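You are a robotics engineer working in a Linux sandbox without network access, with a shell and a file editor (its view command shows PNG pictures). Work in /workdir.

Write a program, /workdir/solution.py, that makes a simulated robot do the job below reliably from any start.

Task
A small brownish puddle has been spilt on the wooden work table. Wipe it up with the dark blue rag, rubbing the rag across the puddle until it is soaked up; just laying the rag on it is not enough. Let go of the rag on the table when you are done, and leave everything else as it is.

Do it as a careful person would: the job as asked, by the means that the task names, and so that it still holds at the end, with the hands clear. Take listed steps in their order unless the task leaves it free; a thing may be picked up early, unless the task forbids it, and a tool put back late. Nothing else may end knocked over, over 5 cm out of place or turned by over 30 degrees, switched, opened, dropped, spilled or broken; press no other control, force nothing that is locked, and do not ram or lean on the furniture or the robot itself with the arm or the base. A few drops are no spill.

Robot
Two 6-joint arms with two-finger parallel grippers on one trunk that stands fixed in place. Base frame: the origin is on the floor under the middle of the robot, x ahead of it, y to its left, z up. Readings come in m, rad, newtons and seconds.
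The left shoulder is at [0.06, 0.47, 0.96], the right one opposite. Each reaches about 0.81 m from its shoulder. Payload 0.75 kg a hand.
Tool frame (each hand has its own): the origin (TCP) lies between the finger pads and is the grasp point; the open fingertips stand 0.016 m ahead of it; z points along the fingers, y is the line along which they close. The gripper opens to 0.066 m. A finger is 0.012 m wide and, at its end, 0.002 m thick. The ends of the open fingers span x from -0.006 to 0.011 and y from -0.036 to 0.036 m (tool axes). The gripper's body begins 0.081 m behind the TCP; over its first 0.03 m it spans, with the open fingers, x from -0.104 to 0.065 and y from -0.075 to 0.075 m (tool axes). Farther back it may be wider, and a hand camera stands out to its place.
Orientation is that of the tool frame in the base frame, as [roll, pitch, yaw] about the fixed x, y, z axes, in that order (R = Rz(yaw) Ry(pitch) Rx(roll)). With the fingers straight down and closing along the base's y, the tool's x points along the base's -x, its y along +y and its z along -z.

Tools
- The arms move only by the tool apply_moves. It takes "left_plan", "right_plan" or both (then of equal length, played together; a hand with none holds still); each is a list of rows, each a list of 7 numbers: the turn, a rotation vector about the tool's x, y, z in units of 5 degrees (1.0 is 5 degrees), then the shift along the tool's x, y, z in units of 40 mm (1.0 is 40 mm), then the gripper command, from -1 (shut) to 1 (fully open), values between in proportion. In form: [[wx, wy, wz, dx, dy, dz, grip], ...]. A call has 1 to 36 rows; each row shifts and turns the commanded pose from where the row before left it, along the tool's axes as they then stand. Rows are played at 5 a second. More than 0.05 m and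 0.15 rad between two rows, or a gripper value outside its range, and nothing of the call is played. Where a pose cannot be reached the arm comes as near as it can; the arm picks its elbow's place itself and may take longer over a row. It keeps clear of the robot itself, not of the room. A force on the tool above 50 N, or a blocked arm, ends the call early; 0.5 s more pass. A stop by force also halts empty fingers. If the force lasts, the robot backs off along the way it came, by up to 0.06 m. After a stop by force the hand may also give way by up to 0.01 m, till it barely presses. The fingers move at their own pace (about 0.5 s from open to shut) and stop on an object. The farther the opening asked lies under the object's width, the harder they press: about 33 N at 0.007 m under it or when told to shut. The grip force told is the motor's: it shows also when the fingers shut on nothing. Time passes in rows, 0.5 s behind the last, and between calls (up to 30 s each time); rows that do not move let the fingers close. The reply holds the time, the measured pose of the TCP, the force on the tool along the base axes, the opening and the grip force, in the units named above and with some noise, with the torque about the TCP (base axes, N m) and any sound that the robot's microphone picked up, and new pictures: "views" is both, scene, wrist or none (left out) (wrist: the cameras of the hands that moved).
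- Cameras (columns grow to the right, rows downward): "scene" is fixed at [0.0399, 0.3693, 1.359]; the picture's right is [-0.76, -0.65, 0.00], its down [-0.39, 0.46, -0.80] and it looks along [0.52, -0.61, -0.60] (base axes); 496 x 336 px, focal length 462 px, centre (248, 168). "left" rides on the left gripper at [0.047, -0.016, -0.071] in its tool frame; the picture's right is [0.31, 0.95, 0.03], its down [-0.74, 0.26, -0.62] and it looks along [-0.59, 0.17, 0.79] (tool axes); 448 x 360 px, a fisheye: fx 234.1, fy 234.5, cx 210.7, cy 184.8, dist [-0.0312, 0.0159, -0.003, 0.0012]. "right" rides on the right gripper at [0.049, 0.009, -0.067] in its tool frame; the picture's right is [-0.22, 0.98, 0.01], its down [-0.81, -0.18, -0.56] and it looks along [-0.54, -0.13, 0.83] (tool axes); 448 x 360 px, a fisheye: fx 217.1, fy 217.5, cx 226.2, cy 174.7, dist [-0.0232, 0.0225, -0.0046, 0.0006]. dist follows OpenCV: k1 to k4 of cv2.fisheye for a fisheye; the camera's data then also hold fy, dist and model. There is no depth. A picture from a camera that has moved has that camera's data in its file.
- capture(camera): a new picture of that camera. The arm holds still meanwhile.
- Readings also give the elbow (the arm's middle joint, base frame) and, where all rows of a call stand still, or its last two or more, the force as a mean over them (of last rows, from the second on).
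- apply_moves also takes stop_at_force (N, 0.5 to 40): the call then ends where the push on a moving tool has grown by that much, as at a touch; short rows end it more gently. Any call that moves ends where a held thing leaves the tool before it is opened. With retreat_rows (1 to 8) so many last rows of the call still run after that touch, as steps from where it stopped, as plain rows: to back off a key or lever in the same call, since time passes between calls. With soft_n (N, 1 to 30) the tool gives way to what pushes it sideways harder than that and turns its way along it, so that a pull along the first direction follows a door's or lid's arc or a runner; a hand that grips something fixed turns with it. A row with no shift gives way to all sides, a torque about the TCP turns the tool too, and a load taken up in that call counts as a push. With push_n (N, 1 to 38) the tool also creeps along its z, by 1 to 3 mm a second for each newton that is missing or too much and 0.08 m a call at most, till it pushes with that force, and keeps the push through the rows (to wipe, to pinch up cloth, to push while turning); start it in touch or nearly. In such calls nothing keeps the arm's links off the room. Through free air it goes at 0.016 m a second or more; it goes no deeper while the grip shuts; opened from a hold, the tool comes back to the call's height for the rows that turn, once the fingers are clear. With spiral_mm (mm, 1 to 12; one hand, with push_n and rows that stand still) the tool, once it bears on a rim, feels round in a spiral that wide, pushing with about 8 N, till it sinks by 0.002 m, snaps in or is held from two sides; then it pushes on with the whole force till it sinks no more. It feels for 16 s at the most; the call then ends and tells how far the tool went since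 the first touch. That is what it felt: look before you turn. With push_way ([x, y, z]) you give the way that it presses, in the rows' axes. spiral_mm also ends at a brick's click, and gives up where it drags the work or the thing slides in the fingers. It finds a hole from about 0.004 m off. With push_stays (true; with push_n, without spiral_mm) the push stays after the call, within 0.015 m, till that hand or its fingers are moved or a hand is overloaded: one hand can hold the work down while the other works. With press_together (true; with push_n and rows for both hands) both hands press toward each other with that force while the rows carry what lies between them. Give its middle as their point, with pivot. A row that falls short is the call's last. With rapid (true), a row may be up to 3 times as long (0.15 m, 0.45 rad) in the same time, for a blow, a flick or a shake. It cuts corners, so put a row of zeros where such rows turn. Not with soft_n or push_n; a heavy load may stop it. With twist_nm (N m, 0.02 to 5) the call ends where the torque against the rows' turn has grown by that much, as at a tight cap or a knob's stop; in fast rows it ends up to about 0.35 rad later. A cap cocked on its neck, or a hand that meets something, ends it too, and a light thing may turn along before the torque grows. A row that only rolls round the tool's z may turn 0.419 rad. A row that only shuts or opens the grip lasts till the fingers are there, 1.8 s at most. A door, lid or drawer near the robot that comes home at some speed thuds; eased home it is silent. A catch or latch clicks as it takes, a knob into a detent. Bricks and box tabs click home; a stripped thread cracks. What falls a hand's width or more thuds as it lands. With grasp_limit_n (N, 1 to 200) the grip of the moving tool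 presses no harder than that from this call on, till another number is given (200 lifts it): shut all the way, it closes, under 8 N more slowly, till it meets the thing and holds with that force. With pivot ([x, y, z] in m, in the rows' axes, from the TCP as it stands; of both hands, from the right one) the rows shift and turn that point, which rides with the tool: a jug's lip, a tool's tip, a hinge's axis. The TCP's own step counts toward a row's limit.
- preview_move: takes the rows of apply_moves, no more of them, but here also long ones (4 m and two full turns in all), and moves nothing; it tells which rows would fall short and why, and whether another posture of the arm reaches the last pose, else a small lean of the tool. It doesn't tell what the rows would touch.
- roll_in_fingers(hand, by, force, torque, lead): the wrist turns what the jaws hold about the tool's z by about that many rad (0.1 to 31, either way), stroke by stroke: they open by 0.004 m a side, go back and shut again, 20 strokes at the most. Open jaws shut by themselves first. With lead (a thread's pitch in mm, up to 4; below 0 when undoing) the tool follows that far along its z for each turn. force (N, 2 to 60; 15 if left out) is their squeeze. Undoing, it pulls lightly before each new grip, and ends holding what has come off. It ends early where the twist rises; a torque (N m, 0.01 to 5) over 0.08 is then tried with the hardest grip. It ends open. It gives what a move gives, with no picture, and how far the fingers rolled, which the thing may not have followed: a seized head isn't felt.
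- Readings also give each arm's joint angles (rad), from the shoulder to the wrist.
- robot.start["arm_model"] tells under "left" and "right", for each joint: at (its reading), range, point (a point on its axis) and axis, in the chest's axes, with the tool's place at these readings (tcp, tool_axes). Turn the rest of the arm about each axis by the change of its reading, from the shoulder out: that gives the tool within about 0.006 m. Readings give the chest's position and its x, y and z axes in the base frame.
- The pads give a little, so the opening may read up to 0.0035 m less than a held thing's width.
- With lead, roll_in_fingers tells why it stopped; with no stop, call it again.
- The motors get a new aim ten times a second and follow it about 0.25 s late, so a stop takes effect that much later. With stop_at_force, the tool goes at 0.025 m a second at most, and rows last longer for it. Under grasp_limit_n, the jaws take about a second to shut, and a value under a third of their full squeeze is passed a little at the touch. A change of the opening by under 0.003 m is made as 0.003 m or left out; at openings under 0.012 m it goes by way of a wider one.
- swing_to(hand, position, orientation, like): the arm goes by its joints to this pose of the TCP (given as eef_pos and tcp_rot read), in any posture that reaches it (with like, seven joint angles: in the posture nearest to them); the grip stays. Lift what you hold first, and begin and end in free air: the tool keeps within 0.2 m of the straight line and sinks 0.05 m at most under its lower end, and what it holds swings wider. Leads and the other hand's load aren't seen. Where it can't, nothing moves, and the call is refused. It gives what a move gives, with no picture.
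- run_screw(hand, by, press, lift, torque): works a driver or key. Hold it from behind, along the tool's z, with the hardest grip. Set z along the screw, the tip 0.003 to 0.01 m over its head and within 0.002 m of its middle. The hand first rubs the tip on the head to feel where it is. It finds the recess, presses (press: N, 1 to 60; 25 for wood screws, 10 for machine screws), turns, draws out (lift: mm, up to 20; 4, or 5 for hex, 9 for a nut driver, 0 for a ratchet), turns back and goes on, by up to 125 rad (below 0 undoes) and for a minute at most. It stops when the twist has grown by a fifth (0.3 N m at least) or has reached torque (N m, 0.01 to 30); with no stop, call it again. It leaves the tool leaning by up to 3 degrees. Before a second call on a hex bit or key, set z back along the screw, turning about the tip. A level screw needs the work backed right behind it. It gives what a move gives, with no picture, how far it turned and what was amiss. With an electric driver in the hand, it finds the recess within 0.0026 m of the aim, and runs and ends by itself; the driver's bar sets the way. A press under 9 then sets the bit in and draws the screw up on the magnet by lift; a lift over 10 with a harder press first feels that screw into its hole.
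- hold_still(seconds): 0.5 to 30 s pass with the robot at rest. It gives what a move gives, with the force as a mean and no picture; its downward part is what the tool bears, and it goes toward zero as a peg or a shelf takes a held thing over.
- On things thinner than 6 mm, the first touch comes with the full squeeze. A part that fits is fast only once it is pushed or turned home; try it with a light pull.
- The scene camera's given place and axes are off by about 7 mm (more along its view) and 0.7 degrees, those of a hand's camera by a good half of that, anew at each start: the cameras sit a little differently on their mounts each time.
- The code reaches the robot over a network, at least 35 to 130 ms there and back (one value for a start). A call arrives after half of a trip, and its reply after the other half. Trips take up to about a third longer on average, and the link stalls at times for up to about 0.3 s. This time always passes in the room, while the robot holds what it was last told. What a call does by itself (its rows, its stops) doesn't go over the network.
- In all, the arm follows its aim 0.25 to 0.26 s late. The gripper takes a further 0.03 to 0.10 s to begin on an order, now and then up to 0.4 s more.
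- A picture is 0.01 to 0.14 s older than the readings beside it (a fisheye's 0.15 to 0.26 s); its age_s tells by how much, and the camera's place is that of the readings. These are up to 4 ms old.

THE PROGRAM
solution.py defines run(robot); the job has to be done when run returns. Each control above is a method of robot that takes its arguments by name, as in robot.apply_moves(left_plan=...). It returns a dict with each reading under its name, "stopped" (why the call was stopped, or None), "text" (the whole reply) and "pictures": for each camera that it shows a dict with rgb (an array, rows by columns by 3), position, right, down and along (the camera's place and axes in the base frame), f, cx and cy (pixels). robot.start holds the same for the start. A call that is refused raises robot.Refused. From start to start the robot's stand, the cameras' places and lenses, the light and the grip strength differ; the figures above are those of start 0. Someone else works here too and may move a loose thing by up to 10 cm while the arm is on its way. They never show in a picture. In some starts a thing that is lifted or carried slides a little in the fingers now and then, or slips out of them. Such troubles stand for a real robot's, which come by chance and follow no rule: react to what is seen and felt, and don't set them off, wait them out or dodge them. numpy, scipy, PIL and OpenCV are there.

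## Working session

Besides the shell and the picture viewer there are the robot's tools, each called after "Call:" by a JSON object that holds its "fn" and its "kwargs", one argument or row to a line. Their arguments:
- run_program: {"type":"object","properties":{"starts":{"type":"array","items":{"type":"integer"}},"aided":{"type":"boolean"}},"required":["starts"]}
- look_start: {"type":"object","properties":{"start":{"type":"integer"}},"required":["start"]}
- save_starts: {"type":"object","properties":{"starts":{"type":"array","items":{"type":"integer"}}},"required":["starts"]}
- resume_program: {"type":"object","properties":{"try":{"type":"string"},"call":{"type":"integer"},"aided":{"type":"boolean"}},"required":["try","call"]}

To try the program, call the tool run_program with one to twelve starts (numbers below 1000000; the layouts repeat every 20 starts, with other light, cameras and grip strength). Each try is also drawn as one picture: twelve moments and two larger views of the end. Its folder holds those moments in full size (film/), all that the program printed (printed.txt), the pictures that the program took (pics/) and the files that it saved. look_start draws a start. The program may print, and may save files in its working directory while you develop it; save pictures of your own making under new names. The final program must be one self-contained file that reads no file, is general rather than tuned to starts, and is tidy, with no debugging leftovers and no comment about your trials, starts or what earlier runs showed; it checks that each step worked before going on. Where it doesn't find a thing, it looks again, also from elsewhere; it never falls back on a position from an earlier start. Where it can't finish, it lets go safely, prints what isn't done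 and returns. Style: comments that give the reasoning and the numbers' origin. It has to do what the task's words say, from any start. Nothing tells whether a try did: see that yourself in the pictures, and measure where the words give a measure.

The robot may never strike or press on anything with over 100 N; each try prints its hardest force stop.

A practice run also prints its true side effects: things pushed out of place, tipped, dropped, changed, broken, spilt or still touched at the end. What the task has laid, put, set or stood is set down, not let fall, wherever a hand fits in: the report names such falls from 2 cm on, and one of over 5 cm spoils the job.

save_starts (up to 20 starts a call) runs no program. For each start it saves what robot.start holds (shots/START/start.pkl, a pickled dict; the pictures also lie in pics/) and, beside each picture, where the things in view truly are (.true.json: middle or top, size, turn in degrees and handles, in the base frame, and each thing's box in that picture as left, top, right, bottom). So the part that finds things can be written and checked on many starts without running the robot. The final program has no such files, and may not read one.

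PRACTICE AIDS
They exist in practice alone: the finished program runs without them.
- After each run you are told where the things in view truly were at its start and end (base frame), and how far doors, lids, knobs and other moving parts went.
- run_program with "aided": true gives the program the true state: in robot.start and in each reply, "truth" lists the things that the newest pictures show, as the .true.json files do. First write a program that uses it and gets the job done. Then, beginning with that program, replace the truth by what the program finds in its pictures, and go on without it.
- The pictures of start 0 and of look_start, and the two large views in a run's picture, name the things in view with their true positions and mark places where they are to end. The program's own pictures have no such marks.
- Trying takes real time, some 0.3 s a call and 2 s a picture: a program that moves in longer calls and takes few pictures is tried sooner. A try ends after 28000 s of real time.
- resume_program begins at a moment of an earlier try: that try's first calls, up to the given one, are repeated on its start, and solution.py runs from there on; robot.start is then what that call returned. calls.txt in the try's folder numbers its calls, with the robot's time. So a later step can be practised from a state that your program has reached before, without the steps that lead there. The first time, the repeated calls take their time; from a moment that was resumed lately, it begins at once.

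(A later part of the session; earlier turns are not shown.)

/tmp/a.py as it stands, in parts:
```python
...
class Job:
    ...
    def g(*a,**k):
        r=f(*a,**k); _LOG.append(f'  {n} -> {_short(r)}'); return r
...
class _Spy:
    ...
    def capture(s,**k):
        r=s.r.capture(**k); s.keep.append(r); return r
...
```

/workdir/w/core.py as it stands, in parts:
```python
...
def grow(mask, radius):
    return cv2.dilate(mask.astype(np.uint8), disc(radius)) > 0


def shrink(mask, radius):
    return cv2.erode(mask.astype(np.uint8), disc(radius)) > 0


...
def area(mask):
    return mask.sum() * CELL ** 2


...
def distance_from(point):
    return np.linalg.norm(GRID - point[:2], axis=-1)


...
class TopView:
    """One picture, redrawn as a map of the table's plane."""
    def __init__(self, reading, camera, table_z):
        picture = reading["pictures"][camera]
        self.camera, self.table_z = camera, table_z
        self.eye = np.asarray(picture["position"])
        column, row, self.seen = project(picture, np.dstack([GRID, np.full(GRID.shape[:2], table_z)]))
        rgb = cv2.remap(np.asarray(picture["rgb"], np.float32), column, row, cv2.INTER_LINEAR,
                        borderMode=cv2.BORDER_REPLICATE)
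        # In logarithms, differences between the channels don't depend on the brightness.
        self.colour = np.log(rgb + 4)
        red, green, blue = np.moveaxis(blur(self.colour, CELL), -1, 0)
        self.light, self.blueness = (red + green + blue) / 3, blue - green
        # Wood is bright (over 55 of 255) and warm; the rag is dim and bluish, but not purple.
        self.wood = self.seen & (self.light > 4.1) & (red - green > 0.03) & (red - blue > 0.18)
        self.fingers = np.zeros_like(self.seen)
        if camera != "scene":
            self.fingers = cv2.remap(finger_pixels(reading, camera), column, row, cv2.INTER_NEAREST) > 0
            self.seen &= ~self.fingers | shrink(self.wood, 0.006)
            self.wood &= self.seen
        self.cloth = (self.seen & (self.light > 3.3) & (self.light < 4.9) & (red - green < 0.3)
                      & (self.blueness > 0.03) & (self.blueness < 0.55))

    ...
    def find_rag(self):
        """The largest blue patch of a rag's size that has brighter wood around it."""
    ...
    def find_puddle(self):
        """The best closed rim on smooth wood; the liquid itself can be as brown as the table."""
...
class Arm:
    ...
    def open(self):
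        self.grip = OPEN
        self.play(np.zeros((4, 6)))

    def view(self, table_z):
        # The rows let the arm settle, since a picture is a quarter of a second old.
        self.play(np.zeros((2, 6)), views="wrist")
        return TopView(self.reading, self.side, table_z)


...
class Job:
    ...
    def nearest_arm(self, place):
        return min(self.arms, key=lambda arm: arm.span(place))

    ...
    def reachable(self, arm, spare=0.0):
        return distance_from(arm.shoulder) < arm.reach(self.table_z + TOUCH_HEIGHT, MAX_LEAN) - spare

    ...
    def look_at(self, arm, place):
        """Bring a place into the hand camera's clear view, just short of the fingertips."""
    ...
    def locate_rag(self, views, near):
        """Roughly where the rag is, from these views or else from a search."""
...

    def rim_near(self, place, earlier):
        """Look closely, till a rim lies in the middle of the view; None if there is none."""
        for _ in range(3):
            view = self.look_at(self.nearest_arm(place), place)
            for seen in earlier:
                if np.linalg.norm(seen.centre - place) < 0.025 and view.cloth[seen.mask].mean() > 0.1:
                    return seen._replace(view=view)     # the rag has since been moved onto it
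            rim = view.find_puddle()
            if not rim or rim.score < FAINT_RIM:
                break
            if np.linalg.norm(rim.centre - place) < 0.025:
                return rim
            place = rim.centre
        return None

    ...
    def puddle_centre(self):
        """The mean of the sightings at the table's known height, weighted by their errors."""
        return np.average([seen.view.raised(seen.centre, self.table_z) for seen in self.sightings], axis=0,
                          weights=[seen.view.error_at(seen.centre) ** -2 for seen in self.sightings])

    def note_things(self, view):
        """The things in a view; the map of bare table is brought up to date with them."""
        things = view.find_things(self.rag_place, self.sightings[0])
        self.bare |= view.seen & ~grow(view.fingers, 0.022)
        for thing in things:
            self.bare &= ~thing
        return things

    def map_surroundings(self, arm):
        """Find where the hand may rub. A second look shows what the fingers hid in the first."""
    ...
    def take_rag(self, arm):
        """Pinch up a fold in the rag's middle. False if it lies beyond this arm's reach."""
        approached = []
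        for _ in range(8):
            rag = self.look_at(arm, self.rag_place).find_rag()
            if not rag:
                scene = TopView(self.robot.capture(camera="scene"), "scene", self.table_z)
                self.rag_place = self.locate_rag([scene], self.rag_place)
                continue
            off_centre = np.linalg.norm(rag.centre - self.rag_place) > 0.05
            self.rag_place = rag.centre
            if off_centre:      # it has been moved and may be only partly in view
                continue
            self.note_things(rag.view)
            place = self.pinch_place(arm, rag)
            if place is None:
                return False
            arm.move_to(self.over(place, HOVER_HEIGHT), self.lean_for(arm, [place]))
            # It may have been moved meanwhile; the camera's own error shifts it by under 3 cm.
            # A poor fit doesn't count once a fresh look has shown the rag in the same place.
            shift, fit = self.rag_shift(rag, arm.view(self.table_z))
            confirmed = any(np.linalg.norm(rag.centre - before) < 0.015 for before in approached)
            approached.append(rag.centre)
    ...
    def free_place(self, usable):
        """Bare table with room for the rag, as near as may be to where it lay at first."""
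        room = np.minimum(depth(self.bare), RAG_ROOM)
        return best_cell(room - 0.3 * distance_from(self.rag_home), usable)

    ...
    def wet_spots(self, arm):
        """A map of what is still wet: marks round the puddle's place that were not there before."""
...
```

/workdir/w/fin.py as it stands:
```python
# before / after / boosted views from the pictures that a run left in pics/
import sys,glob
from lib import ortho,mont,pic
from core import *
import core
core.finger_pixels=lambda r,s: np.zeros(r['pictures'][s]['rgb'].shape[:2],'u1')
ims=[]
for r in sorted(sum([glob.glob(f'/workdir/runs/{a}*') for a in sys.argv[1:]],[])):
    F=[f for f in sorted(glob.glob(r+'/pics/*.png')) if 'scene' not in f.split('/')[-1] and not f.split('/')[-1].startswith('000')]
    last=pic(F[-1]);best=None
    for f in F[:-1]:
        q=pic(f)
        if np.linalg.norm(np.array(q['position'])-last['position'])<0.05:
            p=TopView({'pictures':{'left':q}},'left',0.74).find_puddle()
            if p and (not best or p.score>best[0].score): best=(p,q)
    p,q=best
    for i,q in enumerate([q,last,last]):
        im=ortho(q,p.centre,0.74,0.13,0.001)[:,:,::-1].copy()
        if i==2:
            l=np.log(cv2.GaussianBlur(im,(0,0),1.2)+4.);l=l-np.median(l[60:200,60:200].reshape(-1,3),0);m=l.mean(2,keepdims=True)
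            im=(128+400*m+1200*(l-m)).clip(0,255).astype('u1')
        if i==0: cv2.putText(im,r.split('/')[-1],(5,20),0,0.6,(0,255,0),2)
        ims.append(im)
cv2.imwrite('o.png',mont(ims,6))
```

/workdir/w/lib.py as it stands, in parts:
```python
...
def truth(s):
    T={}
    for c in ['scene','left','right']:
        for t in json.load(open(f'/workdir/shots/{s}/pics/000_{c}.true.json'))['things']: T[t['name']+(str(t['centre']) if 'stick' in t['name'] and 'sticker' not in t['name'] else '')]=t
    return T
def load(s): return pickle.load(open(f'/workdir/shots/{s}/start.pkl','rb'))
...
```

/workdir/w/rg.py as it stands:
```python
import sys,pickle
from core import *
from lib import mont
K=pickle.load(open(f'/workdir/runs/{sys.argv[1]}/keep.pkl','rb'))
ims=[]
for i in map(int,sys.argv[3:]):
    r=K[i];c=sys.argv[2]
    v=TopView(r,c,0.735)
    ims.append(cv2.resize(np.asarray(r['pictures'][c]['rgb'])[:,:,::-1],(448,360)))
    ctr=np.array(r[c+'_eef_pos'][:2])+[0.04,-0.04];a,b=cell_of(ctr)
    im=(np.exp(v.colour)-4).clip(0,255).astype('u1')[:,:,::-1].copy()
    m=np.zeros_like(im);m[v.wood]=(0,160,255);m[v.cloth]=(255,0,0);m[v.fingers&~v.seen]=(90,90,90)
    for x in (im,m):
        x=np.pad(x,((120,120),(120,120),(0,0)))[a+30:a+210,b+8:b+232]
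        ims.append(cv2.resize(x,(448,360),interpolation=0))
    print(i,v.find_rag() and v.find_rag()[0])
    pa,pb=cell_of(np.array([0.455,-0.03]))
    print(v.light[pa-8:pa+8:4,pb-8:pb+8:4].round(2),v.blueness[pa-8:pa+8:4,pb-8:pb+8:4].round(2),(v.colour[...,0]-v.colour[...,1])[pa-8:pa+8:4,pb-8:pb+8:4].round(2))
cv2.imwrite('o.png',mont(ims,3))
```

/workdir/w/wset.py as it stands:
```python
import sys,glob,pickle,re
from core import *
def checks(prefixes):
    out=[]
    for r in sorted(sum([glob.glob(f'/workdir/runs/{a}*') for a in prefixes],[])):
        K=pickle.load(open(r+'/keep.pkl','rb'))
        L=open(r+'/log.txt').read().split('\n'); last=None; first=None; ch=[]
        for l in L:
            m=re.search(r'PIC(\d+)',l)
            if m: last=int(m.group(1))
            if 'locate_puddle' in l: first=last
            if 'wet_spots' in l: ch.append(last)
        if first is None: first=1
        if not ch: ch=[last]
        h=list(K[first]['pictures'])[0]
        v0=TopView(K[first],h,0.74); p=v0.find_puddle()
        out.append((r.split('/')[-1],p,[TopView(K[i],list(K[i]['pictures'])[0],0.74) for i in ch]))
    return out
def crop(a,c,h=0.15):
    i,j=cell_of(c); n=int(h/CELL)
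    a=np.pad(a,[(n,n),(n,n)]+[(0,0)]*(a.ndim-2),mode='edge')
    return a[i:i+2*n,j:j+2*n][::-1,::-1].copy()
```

View /workdir/w/o.png

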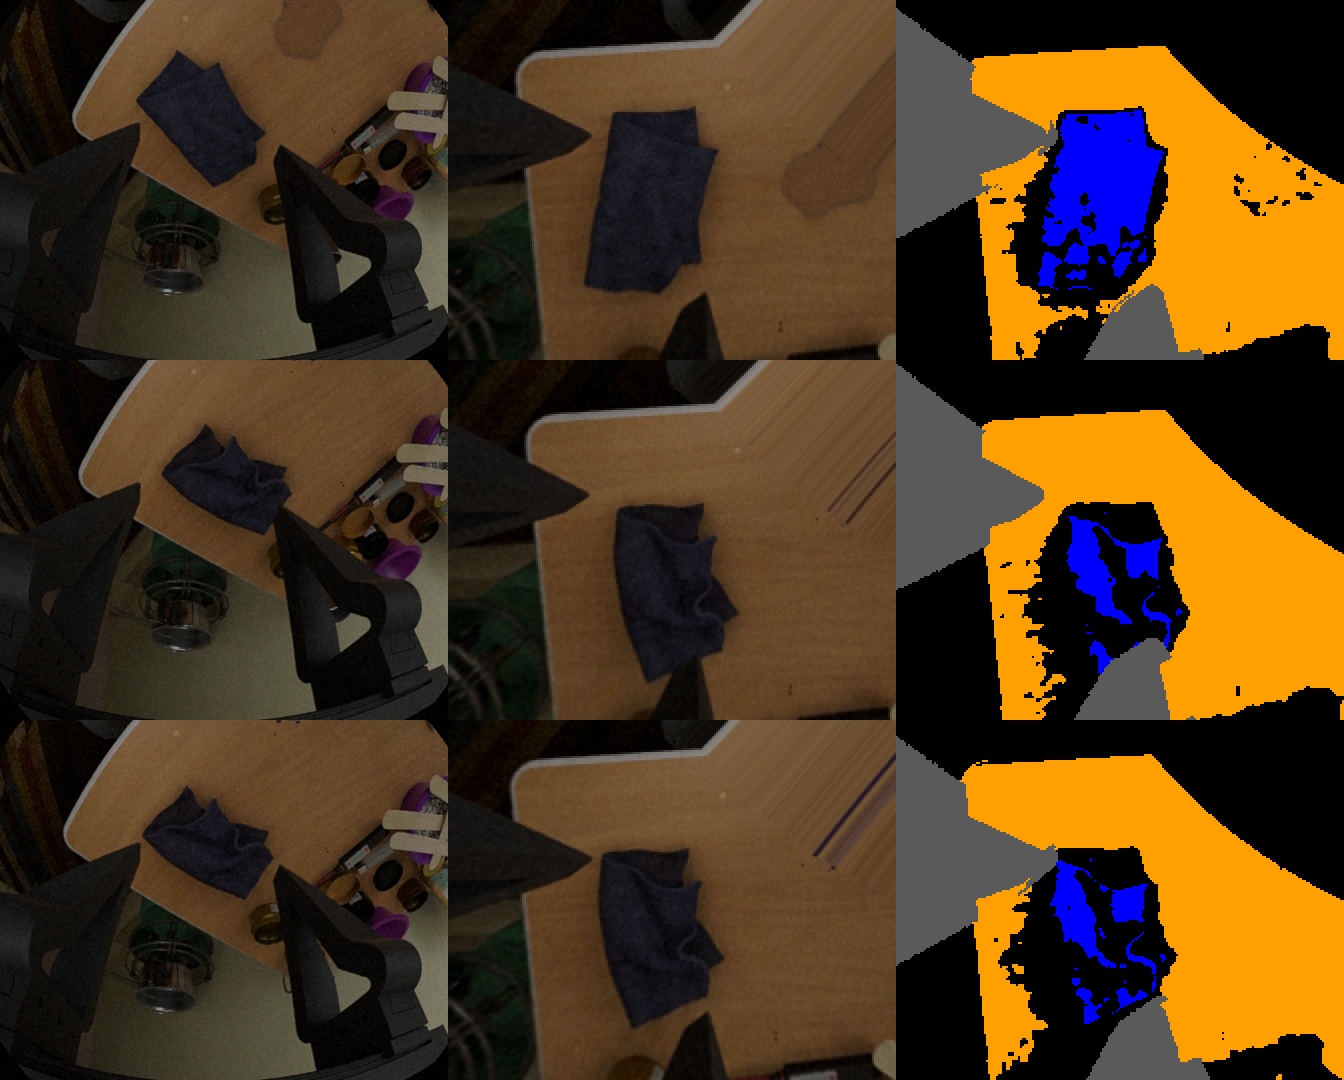

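```bash
cd /workdir/w; cat ev.py; echo ------; cat ev2.py; echo -----; cat col.py; echo ----; cat lib.py; nproc
```

```text
import sys,time
from lib import load,truth,mont
from core import *
import pickle
from multiprocessing import Pool
def job(s):
    cv2.setNumThreads(1)
    d=load(s);T=truth(s);r=np.array(T['dark blue rag']['centre'])
    out={}
    for c in ['scene','left','right']:
        t=time.time()
        v=TopView(d,c,0.74)
        g=v.find_rag();p=v.find_puddle()
        im=((np.exp(v.colour)-4).clip(0,255)*v.seen[...,None]).astype('u1')[:,:,::-1].copy()
        for m,col in [(v.wood,(255,255,255)),(g and g[1],(0,255,0)),(p and p[1],(255,0,0))]:
            if m is not None: cv2.drawContours(im,cv2.findContours(m.astype('u1'),cv2.RETR_LIST,cv2.CHAIN_APPROX_NONE)[0],-1,col,1)
        cv2.imwrite(f'ev/{s}_{c}.png',im[::-1,::-1])
        out[c]=dict(rag=g and (g[2]-r[:2],area(g[1]),g[0]),pud=p and (p[2]-r[:2],area(p[1]),p[0],0),t=time.time()-t)
    return out
if __name__=='__main__':
    res=Pool(2).map(job,range(80));pickle.dump(res,open('ev.pkl','wb'))
    for c in ['scene','left','right']:
        print(c)
        print(' rag none',[s for s,o in enumerate(res) if not o[c]['rag']])
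        print(' rag >4cm',[(s,int(np.linalg.norm(g[0])*1000),int(g[1]*1e4),round(float(g[2]),1)) for s,o in enumerate(res) if (g:=o[c]['rag']) and np.linalg.norm(g[0])>0.04])
        ok=lambda p:np.linalg.norm(p[0]-[-0.01,0.18])<0.07
        P=[(round(float(p[2]),2),s,int(p[1]*1e4),ok(p)) for s,o in enumerate(res) if (p:=o[c]['pud'])]
        print(' ok',sum(p[3] for p in P),[p[:3] for p in sorted(P) if p[3]][:14])
        print(' bad',[p[:3] for p in sorted(P)[::-1] if not p[3]][:8])
    print(sorted((round(float(max((p[2] if ok(p) else -1) for c in o if (p:=o[c]['pud']))),2),s) for s,o in enumerate(res))[:10])
------
from lib import load,truth,mont
from core import *
import pickle
from multiprocessing import Pool
S=list(range(80))+list(range(200,260))
def job(s):
    cv2.setNumThreads(1)
    d=load(s);r=np.array(truth(s)['dark blue rag']['centre'])[:2];out=[]
    class Rb: start=d
    for c in ['scene','left','right']:
        v=TopView(d,c,0.74);g=v.find_rag();p=v.find_puddle()
        core_=distance_from(r)<0.03
        o=dict(s=s,c=c,ragseen=v.seen[distance_from(r)<0.07].mean(),rag=g and area(g.mask),ragerr=g and np.linalg.norm(g.centre-r),
               score=p and p.score,ok=p and np.linalg.norm(p.centre-r-[-0.01,0.18])<0.07,pseen=v.seen[distance_from(r+[-0.005,0.18])<0.075].mean())
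        if g: o['col']=(np.median(v.light[g.mask]),np.median(v.blueness[g.mask]),np.median((v.colour[...,0]-v.colour[...,1])[g.mask]))
        if o['ok'] and p.score>0.9:
            ring=grow(p.mask,0.02)&v.seen
            k=blur(v.colour,0.003)[ring]
            o['wood']=np.percentile(np.c_[k.mean(1),k[:,0]-k[:,1],k[:,0]-k[:,2]],10,axis=0)
            if c!='scene':
                j=Job(Rb);j.rag_place=r;j.sightings=[p];j.look_at=lambda a,b:v
                try:
                    j.map_surroundings(j.nearest_arm(p.centre))
                    o['room']=(np.linalg.norm(j.nearest_room+p.centre-GRID,axis=-1)<1e-6)[p.mask].mean()
                except Unfinished: o['room']=0
                except ValueError: o['room']=-1
        out.append(o)
    return out
if __name__=='__main__':
    R=sum(Pool(4).map(job,S),[]);pickle.dump(R,open('ev2.pkl','wb'));n=lambda o:f"{o['s']}_{o['c']}"
    np.set_printoptions(precision=2,suppress=True)
    print('rag in view but missed/small',[(n(o),o['rag'] and int(o['rag']*1e4)) for o in R if o['ragseen']>0.95 and (not o['rag'] or o['rag']<0.01)])
    print('false rag',[(n(o),round(o['ragerr'],2)) for o in R if o['rag'] and o['ragerr']>(0.04 if o['c']=='scene' else 0.1)])
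    print('puddle in view but weak',[(n(o),o['score'] and round(float(o['score']),2),bool(o['ok'])) for o in R if o['pseen']>0.99 and not(o['ok'] and o['score']>0.9)])
    print('false puddle',[(n(o),round(float(o['score']),2)) for o in R if o['score'] and not o['ok'] and o['score']>0.78])
    print('room',sorted((round(float(o['room']),2),n(o)) for o in R if 'room' in o)[:12],sum('room' in o for o in R))
    for cam in (['scene'],['left','right']):
        print('rag colour',np.percentile([o['col'] for o in R if 'col' in o and o['c'] in cam],[0,2,50,98,100],axis=0).T.tolist().__repr__() if 0 else np.percentile([o['col'] for o in R if 'col' in o and o['c'] in cam],[0,2,50,98,100],axis=0).T)
        print('wood colour',np.percentile([o['wood'] for o in R if 'wood' in o and o['c'] in cam],[0,2,50],axis=0).T)
-----
from wset import *
R=[]
for r in sorted(glob.glob('/workdir/runs/01*')):
    K=pickle.load(open(r+'/keep.pkl','rb'));c=np.load(r+'/maps.npz')['centre'];L=[];B=[]
    for k in K[1:]:
        h=list(k['pictures'])[0]
        if k[h+'_eef_pos'][2]<0.9: continue
        v=TopView(k,h,0.74);m=v.seen&(distance_from(c)<0.06)&~grow(v.cloth,0.02)
        if m.sum()>500: L.append(np.percentile(v.light[m],5))
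        g=v.find_rag()
        if g and area(g.mask)>0.009: B.append(np.percentile(v.blueness[g.mask],80))
    R.append((r[-8:],round(float(min(L)),2),round(float(B[0]),2),round(float(B[-1]),2)))
print(sorted(R,key=lambda r:r[1])[:5]);print(sorted(R,key=lambda r:r[3])[:5])
O=pickle.load(open('ev2.pkl','rb'))
print(sorted((round(float(o['col'][1]),2),o['s'],o['c']) for o in O if 'col' in o and o['c']!='scene')[:8])
print(sorted((round(float(o['wood'][0]),2),o['s'],o['c']) for o in O if 'wood' in o and o['c']!='scene')[:8])
----
import pickle,numpy as np,json,cv2
def project(p,P):
    d=np.asarray(P,float)-np.asarray(p['position'])
    x=d@np.asarray(p['right']);y=d@np.asarray(p['down']);z=d@np.asarray(p['along'])
    if p.get('model')=='fisheye':
        r=np.hypot(x,y)+1e-12;th=np.arctan2(r,z);k=p['dist']
        td=th*(1+k[0]*th**2+k[1]*th**4+k[2]*th**6+k[3]*th**8)
        return p['cx']+p['f']*td*x/r,p['cy']+p['fy']*td*y/r,th<1.2
    zz=np.maximum(z,1e-6)
    return p['cx']+p['f']*x/zz,p['cy']+p.get('fy',p['f'])*y/zz,z>0.01
def ortho(p,c,z,half=0.3,res=0.0015):
    n=int(2*half/res)
    a=(np.arange(n)-n/2)*res
    X,Y=np.meshgrid(c[0]-a,c[1]-a,indexing='ij')
    u,v,ok=project(p,np.stack([X,Y,X*0+z],-1))
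    u[~ok]=-9
    return cv2.remap(p['rgb'],u.astype('f4'),v.astype('f4'),cv2.INTER_CUBIC)
def truth(s):
    T={}
    for c in ['scene','left','right']:
        for t in json.load(open(f'/workdir/shots/{s}/pics/000_{c}.true.json'))['things']: T[t['name']+(str(t['centre']) if 'stick' in t['name'] and 'sticker' not in t['name'] else '')]=t
    return T
def load(s): return pickle.load(open(f'/workdir/shots/{s}/start.pkl','rb'))
def mont(ims,n):
    ims=list(ims)
    while len(ims)%n: ims.append(ims[0]*0)
    return np.vstack([np.hstack(ims[i:i+n]) for i in range(0,len(ims),n)])
def pic(path):
    p=json.load(open(path[:-4]+'.json'));p['rgb']=cv2.imread(path)[:,:,::-1].copy();return p
2
```

```bash
cd /workdir/w; cp core.py core_before_exposure.py; cat > ex.py <<'E'
import glob,pickle
from lib import load,truth
from core import *
np.set_printoptions(precision=2,suppress=True,linewidth=150)
def refs(p):
    l=np.log(np.asarray(p['rgb'],'f4')+4).mean(2)
    return np.percentile(l,[90,95,98])
R=[]
for s in list(range(80))+list(range(200,260)):
    d=load(s);r=np.array(truth(s)['dark blue rag']['centre'])[:2]
    for c in ['scene','left','right']:
        v=TopView(d,c,0.74)
        m=distance_from(r)<0.025; w=(distance_from(r+[0,0.13])<0.03)&v.seen
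        if v.seen[distance_from(r)<0.07].mean()>0.95 and w.sum()>100:
            R.append((c=='scene',s,*refs(d['pictures'][c]),np.median(v.light[m]),np.median(v.light[w])))
for r in sorted(glob.glob('/workdir/runs/01*')):
    K=pickle.load(open(r+'/keep.pkl','rb'))
    for k in K[1:]:
        h=list(k['pictures'])[0]
        v=TopView(k,h,0.74);g=v.find_rag()
        if g and h!='scene':
            hull=cv2.fillConvexPoly(np.zeros(g.mask.shape,'u1'),cv2.convexHull(np.argwhere(g.mask)[:,::-1].astype('i4')),1)>0
            m=shrink(hull,0.01);w=grow(hull,0.03)&~grow(hull,0.015)&v.wood
            if m.sum()>100 and w.sum()>100: R.append((2,int(r.split('start')[1]),*refs(k['pictures'][h]),np.percentile(v.light[m],10),np.percentile(v.light[w],10)))
R=np.array(R);np.save('ex.npy',R)
for t in range(3):
    X=R[R[:,0]==t];print('type',t,len(X))
    q=[0,2,10,50,90,98,100]
    print('p95',np.percentile(X[:,3],q),'\nrag',np.percentile(X[:,5],q),'\nwood',np.percentile(X[:,6],q))
    for j in (2,3,4): print(j,'rag-ref',np.percentile(X[:,5]-X[:,j],q),'wood-ref',np.percentile(X[:,6]-X[:,j],q))
print(R[R[:,1]==229])
E
python3 ex.py
```

```text
type 0 26
p95 [4.9  4.92 4.98 5.29 5.42 5.5  5.51] 
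rag [3.61 3.73 3.91 4.1  4.25 4.29 4.32] 
wood [4.36 4.41 4.53 4.78 4.95 5.06 5.09]
2 rag-ref [-1.35 -1.33 -1.26 -1.17 -0.84 -0.8  -0.79] wood-ref [-0.83 -0.77 -0.64 -0.46 -0.04 -0.01 -0.01]
3 rag-ref [-1.46 -1.45 -1.35 -1.26 -0.93 -0.89 -0.87] wood-ref [-0.91 -0.86 -0.73 -0.56 -0.13 -0.11 -0.1 ]
4 rag-ref [-1.59 -1.54 -1.4  -1.31 -1.03 -0.96 -0.93] wood-ref [-1.02 -0.94 -0.82 -0.61 -0.22 -0.19 -0.16]
type 1 109
p95 [4.76 5.02 5.09 5.24 5.42 5.52 5.55] 
rag [3.77 3.83 3.94 4.18 4.41 4.5  4.59] 
wood [4.53 4.58 4.7  4.95 5.13 5.2  5.24]
2 rag-ref [-1.48 -1.39 -1.31 -0.96 -0.67 -0.6  -0.56] wood-ref [-0.72 -0.61 -0.5  -0.15 -0.    0.03  0.08]
3 rag-ref [-1.57 -1.5  -1.39 -1.07 -0.79 -0.72 -0.69] wood-ref [-0.78 -0.67 -0.59 -0.24 -0.11 -0.07 -0.05]
4 rag-ref [-1.65 -1.56 -1.42 -1.18 -0.87 -0.78 -0.77] wood-ref [-0.82 -0.76 -0.65 -0.36 -0.19 -0.14 -0.13]
type 2 192
p95 [4.44 4.72 4.83 5.1  5.36 5.44 5.54] 
rag [3.33 3.47 3.63 3.85 4.07 4.16 4.27] 
wood [4.14 4.23 4.34 4.56 4.72 4.79 4.85]
2 rag-ref [-1.55 -1.43 -1.29 -1.12 -0.99 -0.94 -0.89] wood-ref [-1.03 -0.74 -0.57 -0.4  -0.29 -0.25 -0.15]
3 rag-ref [-1.64 -1.56 -1.46 -1.24 -1.07 -0.99 -0.98] wood-ref [-1.19 -0.84 -0.73 -0.54 -0.37 -0.3  -0.22]
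4 rag-ref [-1.9  -1.72 -1.59 -1.38 -1.15 -1.09 -1.04] wood-ref [-1.25 -0.95 -0.86 -0.69 -0.47 -0.36 -0.3 ]
[[  1.   229.     5.1    5.24   5.32   4.4    5.12]
 [  0.   229.     4.8    4.9    4.96   3.61   4.36]
 [  2.   229.     4.69   4.77   4.86   3.54   4.25]
 [  2.   229.     4.39   4.5    4.69   3.33   4.14]
 [  2.   229.     4.34   4.44   4.55   3.35   4.2 ]]
```

```bash
cd /workdir/w; python3 - <<'E'
s=open('core.py').read()
s=s.replace('''        self.light, self.blueness = (red + green + blue) / 3, blue - green
''','''        # A dim picture counts as brightened, twofold at most, till its highlights are 175 of 255.
        highlights = np.percentile(np.log(picture["rgb"] + 4.0).mean(axis=2), 95)
        self.light = (red + green + blue) / 3 + float(np.clip(5.2 - highlights, 0, 0.7))
        self.blueness = blue - green
''')
s=s.replace('''    def rim_near(self, place, earlier):''','''    def see_rag(self, arm):
        """The rag in a close look at its last place, or else in the scene camera; or None."""
        return (self.look_at(arm, self.rag_place).find_rag()
                or TopView(self.robot.capture(camera="scene"), "scene", self.table_z).find_rag())

    def rim_near(self, place, earlier):''')
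s=s.replace('''            rag = self.look_at(arm, self.rag_place).find_rag()
            if not rag:
                scene = TopView(self.robot.capture(camera="scene"), "scene", self.table_z)
                self.rag_place = self.locate_rag([scene], self.rag_place)
                continue
''','''            rag = self.see_rag(arm)
            if not rag:
                self.rag_place = self.locate_rag([], self.rag_place)
                continue
''')
s=s.replace('''            self.note_things(rag.view)
            place =''','''            if rag.view.camera == arm.side:     # the scene camera would take the arm for a thing
                self.note_things(rag.view)
            place =''')
s=s.replace('''        rag = self.look_at(arm, self.rag_place).find_rag()
        if not rag or np''','''        rag = self.see_rag(arm)
        if not rag or np''')
open('core.py','w').write(s)
E
diff core_before_exposure.py core.py; python3 rg.py 016_start229 left 3 5 8 | grep -v '\['; (time python3 ev2.py) 2>&1
```

```text
170c170,173
<         self.light, self.blueness = (red + green + blue) / 3, blue - green
---
>         # A dim picture counts as brightened, twofold at most, till its highlights are 175 of 255.
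>         highlights = np.percentile(np.log(picture["rgb"] + 4.0).mean(axis=2), 95)
>         self.light = (red + green + blue) / 3 + float(np.clip(5.2 - highlights, 0, 0.7))
>         self.blueness = blue - green
485a489,493
>     def see_rag(self, arm):
>         """The rag in a close look at its last place, or else in the scene camera; or None."""
>         return (self.look_at(arm, self.rag_place).find_rag()
>                 or TopView(self.robot.capture(camera="scene"), "scene", self.table_z).find_rag())
> 
579c587
<             rag = self.look_at(arm, self.rag_place).find_rag()
---
>             rag = self.see_rag(arm)
581,582c589
<                 scene = TopView(self.robot.capture(camera="scene"), "scene", self.table_z)
<                 self.rag_place = self.locate_rag([scene], self.rag_place)
---
>                 self.rag_place = self.locate_rag([], self.rag_place)
588c595,596
<             self.note_things(rag.view)
---
>             if rag.view.camera == arm.side:     # the scene camera would take the arm for a thing
>                 self.note_things(rag.view)
642c650
<         rag = self.look_at(arm, self.rag_place).find_rag()
---
>         rag = self.see_rag(arm)
3 0.923110870870871
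5 0.5153946932006634
8 0.6284865156418554
rag in view but missed/small []
false rag [('47_right', np.float64(0.13)), ('227_right', np.float64(0.1))]
puddle in view but weak [('7_scene', 0.79, True), ('22_right', 0.75, True), ('34_right', 0.84, True), ('48_right', 0.88, True), ('57_scene', 0.7, False), ('68_scene', 0.86, False), ('203_scene', 0.85, True), ('214_right', 0.83, True), ('254_right', 0.74, True), ('257_scene', 0.77, True)]
false puddle [('14_left', 0.88), ('17_left', 0.83), ('42_right', 0.81), ('46_right', 0.78), ('47_left', 0.79), ('68_scene', 0.86), ('208_right', 0.81), ('209_right', 0.78), ('218_left', 0.81), ('231_scene', 0.81), ('238_left', 0.79), ('239_right', 0.8)]
room [(0.53, '17_right'), (0.63, '37_right'), (0.66, '9_right'), (0.68, '14_right'), (0.72, '237_right'), (0.74, '257_right'), (0.77, '219_left'), (0.8, '251_left'), (0.8, '66_left'), (0.82, '71_left'), (0.83, '11_left'), (0.84, '206_left')] 149
rag colour [[ 3.76  3.82  4.13  4.49  4.57]
 [ 0.1   0.11  0.22  0.31  0.39]
 [-0.14 -0.03  0.06  0.16  0.17]]
wood colour [[4.42 4.46 4.76]
 [0.1  0.12 0.26]
 [0.29 0.33 0.6 ]]
rag colour [[ 3.75  3.84  4.17  4.37  4.44]
 [ 0.1   0.13  0.23  0.33  0.39]
 [-0.11 -0.05  0.06  0.16  0.19]]
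wood colour [[4.25 4.34 4.69]
 [0.11 0.17 0.3 ]
 [0.5  0.52 0.76]]

real	2m29.662s
user	4m52.739s
sys	0m1.974s
```

View /workdir/w/o.png

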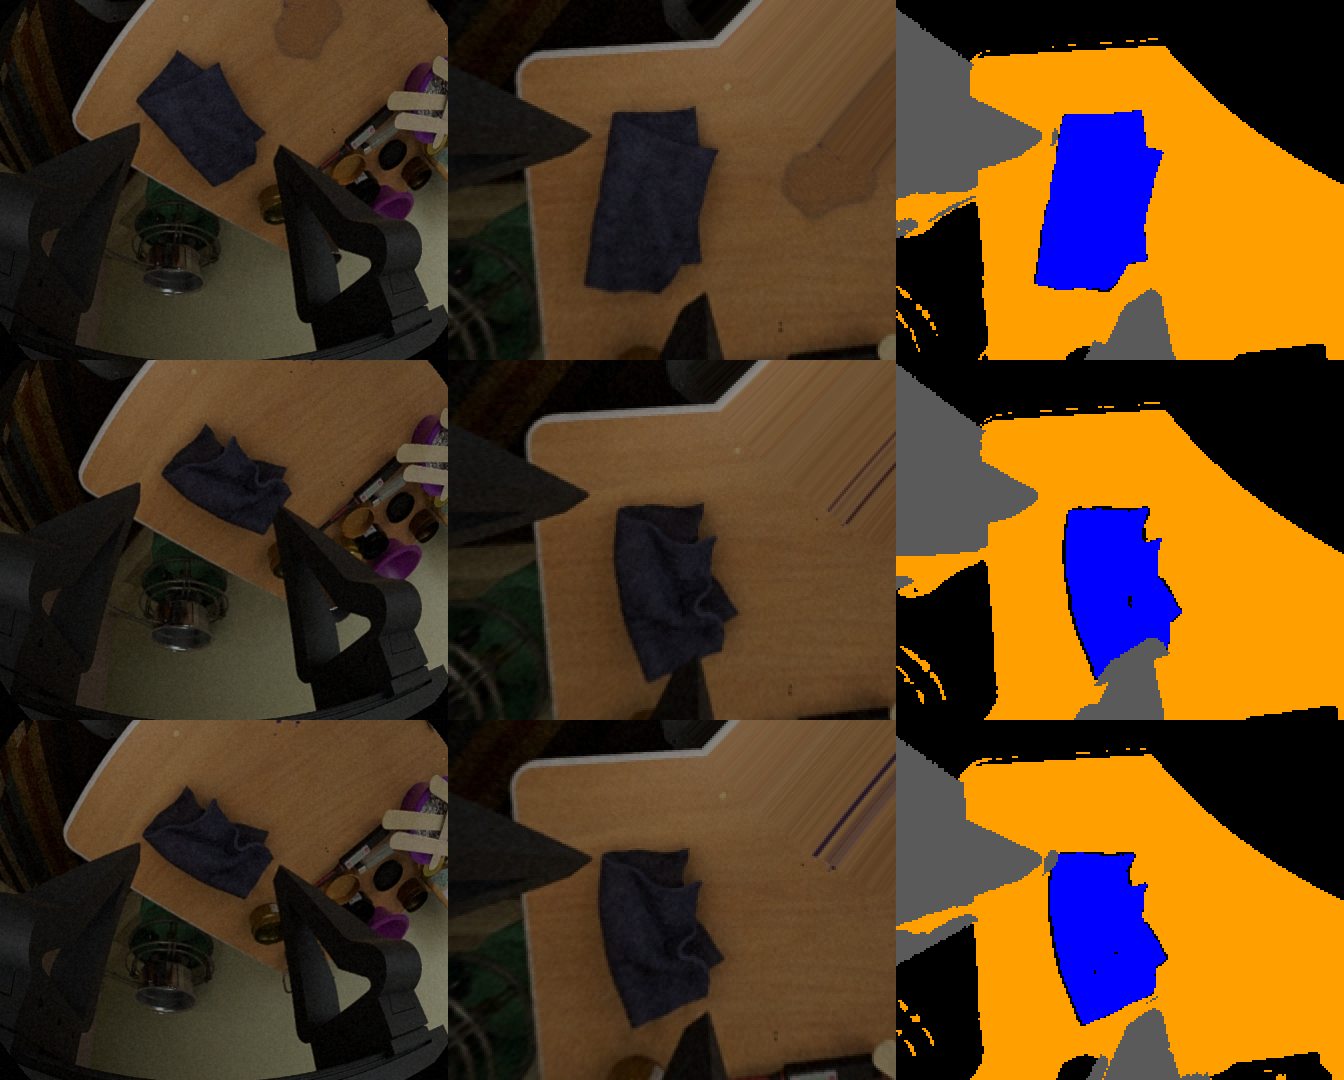

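```bash
cd /workdir/w; cat > cmp.py <<'E'
import glob,pickle,numpy as np
import core as N, core_before_exposure as O
np.set_printoptions(precision=3,suppress=True,linewidth=150)
for r in sorted(glob.glob('/workdir/runs/01[026]*')):
    K=pickle.load(open(r+'/keep.pkl','rb'));out=[]
    for M in (O,N):
        class Rb: start=K[0]
        j=M.Job(Rb)
        V=[M.TopView(K[0],c,0.74) for c in ('scene','left','right')]
        j.rag_home=j.rag_place=j.locate_rag(V,None)
        h=list(K[1]['pictures'])[0]
        c=np.load(r+'/maps.npz')['centre']
        for i in range(1,5):
            h=list(K[i]['pictures'])[0]
            p=M.TopView(K[i],h,0.74).find_puddle()
            if p and np.linalg.norm(p.centre-c)<0.002 and p.score>0.8: break
        else: out.append('nopuddle');continue
        j.sightings=[p];j.look_at=lambda a,b:M.TopView(K[i+1],h,0.74)
        arm=j.nearest_arm(p.centre);j.map_surroundings(arm)
        room=np.linalg.norm(j.nearest_room+p.centre-M.GRID,axis=-1)<1e-6
        v=M.TopView(K[i+2],h,0.74);g=v.find_rag();j.note_things(v)
        fp=j.free_place(j.reachable(arm)&(M.distance_from(j.puddle_centre())>M.ASIDE))
        j.look_at=lambda a,b:M.TopView(K[-1],h,float(np.load(r+'/maps.npz')['z']))
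        try: w=M.area(j.wet_spots(arm))*1e4
        except Exception as e: w=-1
        out.append(f'p{p.score:.2f} room{M.area(room)*1e4:4.0f} {room[p.mask].mean():.2f} rag{g.score:.2f} {M.area(g.mask)*1e4:.0f} fp{fp} wet{w:.1f}')
    print(r[-8:],' | '.join(out))
E
python3 cmp.py; python3 fin.py 016_start16 016_start222 016_start223 016_start235 016_start254
```

```text
start100 p1.18 room 108 1.00 rag0.97 175 fp[ 0.472 -0.098] wet0.0 | p1.19 room 108 1.00 rag0.97 175 fp[ 0.472 -0.098] wet0.0
start101 p1.18 room 114 1.00 rag1.00 200 fp[ 0.428 -0.128] wet0.0 | p1.19 room 114 1.00 rag1.00 200 fp[ 0.428 -0.128] wet0.0
start102 p1.11 room 126 1.00 rag0.96 182 fp[ 0.424 -0.092] wet0.0 | p1.12 room 126 1.00 rag0.98 182 fp[ 0.424 -0.092] wet0.0
start103 p1.21 room 139 1.00 rag1.00 200 fp[ 0.498 -0.834] wet1.0 | p1.21 room 139 1.00 rag1.00 200 fp[ 0.498 -0.834] wet1.0
start104 p1.00 room 135 1.00 rag1.00 191 fp[ 0.432 -0.066] wet0.0 | p1.00 room 135 1.00 rag1.00 191 fp[ 0.432 -0.066] wet0.0
start105 p1.22 room 108 1.00 rag0.94 190 fp[ 0.442 -0.012] wet0.0 | p1.22 room 109 1.00 rag0.95 190 fp[ 0.442 -0.012] wet0.0
start106 p1.10 room 111 0.93 rag0.96 176 fp[ 0.446 -0.042] wet0.0 | p1.10 room 111 0.93 rag0.96 176 fp[ 0.446 -0.042] wet0.0
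start107 p1.11 room 181 0.95 rag0.85 177 fp[ 0.528 -0.78 ] wet0.0 | p1.11 room 181 0.95 rag0.85 177 fp[ 0.528 -0.78 ] wet0.0
start109 p1.17 room 106 0.91 rag0.92 165 fp[ 0.46 -0.03] wet0.0 | p1.17 room 106 0.91 rag0.92 165 fp[ 0.46 -0.03] wet0.0
start110 p1.19 room 135 1.00 rag0.95 210 fp[ 0.478 -0.074] wet0.6 | p1.19 room 135 1.00 rag0.95 210 fp[ 0.478 -0.074] wet0.6
start111 p1.22 room  99 1.00 rag0.82 163 fp[ 0.456 -0.11 ] wet0.0 | p1.22 room  99 1.00 rag0.82 163 fp[ 0.456 -0.11 ] wet0.0
start112 p1.20 room 137 1.00 rag0.54 177 fp[ 0.364 -0.054] wet0.0 | p1.20 room 137 1.00 rag0.54 177 fp[ 0.364 -0.054] wet0.0
start113 p0.99 room  70 0.90 rag0.98 176 fp[ 0.478 -0.088] wet0.0 | p0.99 room  70 0.90 rag0.98 176 fp[ 0.478 -0.088] wet0.0
start114 p1.11 room 178 1.00 rag0.70 209 fp[ 0.592 -0.768] wet0.0 | p1.11 room 178 1.00 rag0.70 209 fp[ 0.592 -0.768] wet0.0
start115 p1.21 room 115 1.00 rag0.91 164 fp[ 0.444 -0.016] wet0.0 | p1.22 room 115 1.00 rag0.91 164 fp[ 0.444 -0.016] wet0.0
start116 p1.16 room 119 0.98 rag0.89 175 fp[ 0.486 -0.088] wet0.0 | p1.16 room 119 0.98 rag0.90 175 fp[ 0.486 -0.088] wet0.0
start118 p1.13 room 137 1.00 rag0.94 185 fp[ 0.454 -0.032] wet0.0 | p1.11 room 137 1.00 rag0.98 185 fp[ 0.454 -0.032] wet0.0
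start119 p1.18 room 114 1.00 rag0.83 159 fp[ 0.448 -0.07 ] wet0.0 | p1.19 room 114 1.00 rag0.86 159 fp[ 0.448 -0.07 ] wet0.7
_start48 p1.17 room 118 0.91 rag0.96 188 fp[ 0.472 -0.098] wet0.0 | p1.17 room 118 0.91 rag0.96 188 fp[ 0.472 -0.098] wet0.0
_start57 p1.14 room 185 1.00 rag1.00 194 fp[ 0.58  -0.752] wet0.0 | p1.14 room 185 1.00 rag1.00 194 fp[ 0.58  -0.752] wet0.0
_start16 p1.21 room 120 1.00 rag0.93 174 fp[ 0.446 -0.098] wet0.0 | p1.21 room 120 1.00 rag0.93 174 fp[ 0.446 -0.098] wet0.0
start222 p1.11 room 147 1.00 rag0.89 185 fp[ 0.44  -0.076] wet0.0 | p1.11 room 147 1.00 rag0.89 185 fp[ 0.44  -0.076] wet0.0
start223 p1.21 room 159 1.00 rag1.00 204 fp[ 0.524 -0.832] wet0.0 | nopuddle
start229 p1.14 room  92 1.00 rag0.31 109 fp[ 0.436 -0.044] wet-1.0 | p1.04 room 118 1.00 rag0.89 160 fp[ 0.468 -0.026] wet-1.0
start235 p1.21 room 105 0.96 rag0.90 162 fp[ 0.448 -0.014] wet0.0 | p1.21 room 105 0.96 rag0.90 162 fp[ 0.448 -0.014] wet0.0
start254 p1.17 room 146 1.00 rag1.00 198 fp[ 0.574 -0.75 ] wet0.0 | p1.17 room 146 1.00 rag1.00 198 fp[ 0.574 -0.75 ] wet0.0
```

View /workdir/w/o.png

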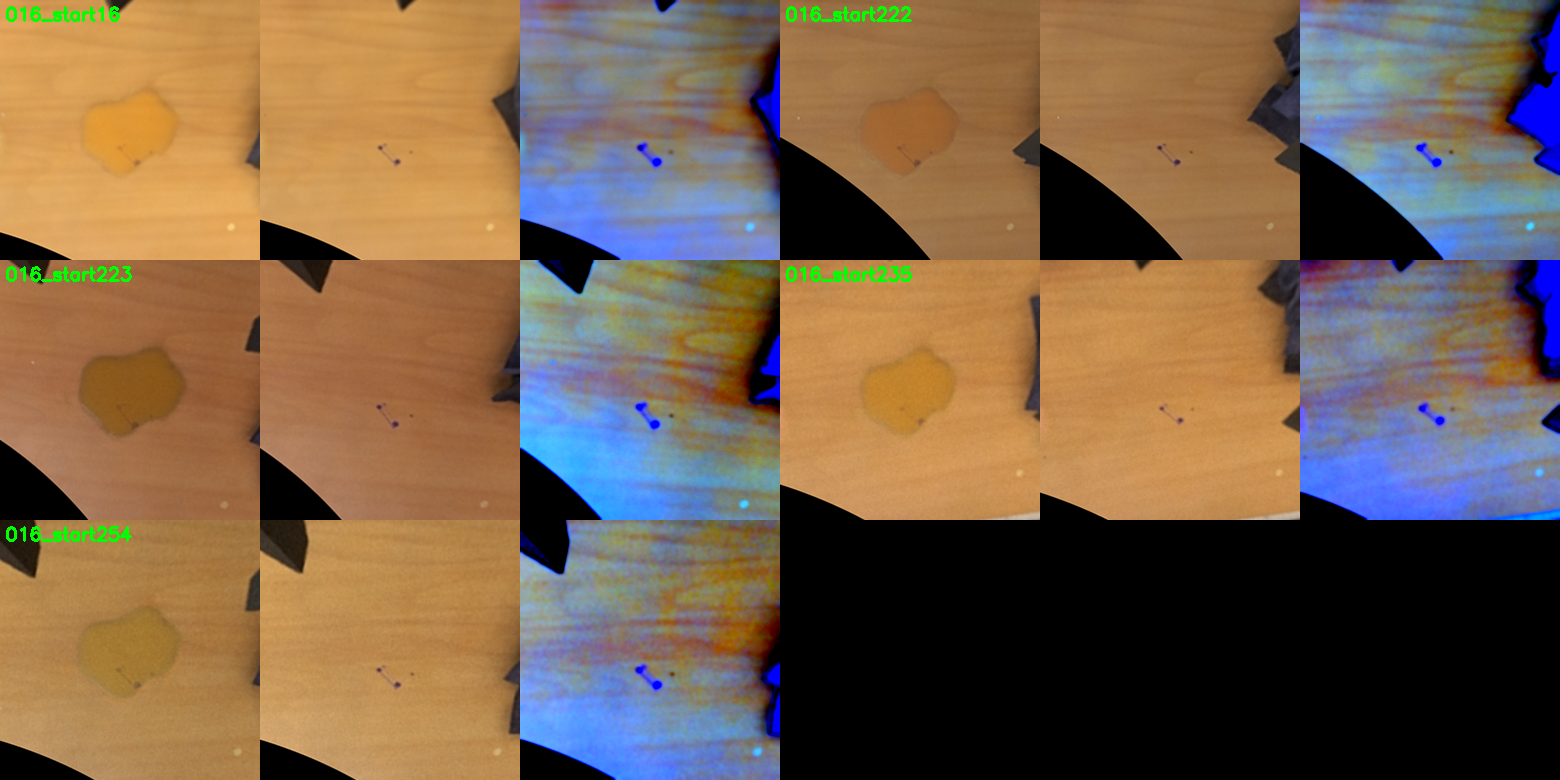

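```bash
cd /workdir/w; cat > dim.py <<'E'
import glob,pickle,copy,numpy as np
from core import *
np.set_printoptions(precision=3,suppress=True,linewidth=150)
def sc(k,h,g):
    k=dict(k);p=dict(k['pictures'][h]);p['rgb']=(p['rgb']*g+np.random.randn(*p['rgb'].shape)*(1.5 if g<1 else 0)).clip(0,255).astype('u1');k['pictures']={h:p};return k
for r in sorted(glob.glob('/workdir/runs/01[26]*')):
    K=pickle.load(open(r+'/keep.pkl','rb'));c=np.load(r+'/maps.npz')['centre'];out=[]
    h=list(K[1]['pictures'])[0]
    for g in (0.5,1.0,1.4):
        p=TopView(sc(K[1],h,g),h,0.74).find_puddle()
        a=[TopView(sc(K[i],h,g),h,0.74).find_rag() for i in (3,5)]
        out.append(f"p{p.score if p else 0:.2f} d{np.linalg.norm(p.centre-c)*1e3 if p else 0:3.0f} rag {[int(area(x.mask)*1e4) if x else None for x in a]}")
    print(r[-8:],' | '.join(out))
E
python3 dim.py
```

```text
start109 p0.95 d  3 rag [147, 153] | p1.08 d  3 rag [147, 153] | p0.95 d  3 rag [147, 152]
start110 p0.96 d  0 rag [210, 179] | p1.19 d  0 rag [209, 179] | p1.04 d  0 rag [209, 179]
start111 p1.07 d  1 rag [162, 116] | p1.22 d  0 rag [162, 117] | p1.20 d  1 rag [162, 117]
start112 p0.94 d  2 rag [176, 179] | p1.20 d  2 rag [176, 180] | p1.16 d  1 rag [176, 179]
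start113 p0.71 d  0 rag [175, 124] | p0.99 d  0 rag [175, 125] | p0.94 d  1 rag [175, 124]
start114 p1.07 d  1 rag [207, 176] | p1.11 d  0 rag [208, 176] | p1.00 d  1 rag [208, 176]
start115 p1.18 d  1 rag [164, 128] | p1.22 d  0 rag [163, 128] | p1.22 d  0 rag [163, 127]
start116 p0.88 d  3 rag [174, 159] | p1.16 d  0 rag [174, 158] | p1.05 d  1 rag [173, 157]
start118 p0.69 d  0 rag [183, 147] | p1.11 d  0 rag [184, 149] | p1.08 d  0 rag [184, 149]
start119 p0.79 d  1 rag [159, 142] | p1.19 d  0 rag [159, 145] | p1.20 d  2 rag [158, 145]
_start48 p0.62 d379 rag [187, 147] | p1.17 d  0 rag [187, 147] | p1.16 d  0 rag [187, 146]
_start57 p0.54 d 19 rag [183, 203] | p0.76 d 18 rag [183, 203] | p0.72 d 18 rag [183, 203]
_start16 p1.19 d  1 rag [172, 123] | p1.21 d  0 rag [173, 131] | p1.16 d  1 rag [173, 134]
start222 p0.93 d  0 rag [184, 140] | p1.11 d  0 rag [185, 140] | p1.13 d  1 rag [185, 139]
start223 p1.22 d  4 rag [203, 175] | p1.21 d  5 rag [203, 176] | p1.22 d  5 rag [203, 175]
start229 p0.90 d  0 rag [154, None] | p1.04 d  0 rag [159, 113] | p1.04 d  0 rag [159, 112]
start235 p1.16 d  1 rag [162, 124] | p1.21 d  0 rag [162, 124] | p1.19 d  1 rag [161, 124]
start254 p0.89 d  1 rag [197, 175] | p1.17 d  0 rag [197, 175] | p1.11 d  1 rag [196, 174]
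```

```bash
cd /workdir/w; cat core.py tail.py > ../solution.py; python3 dry.py | tail -5
```

```text
3.036870002746582
```

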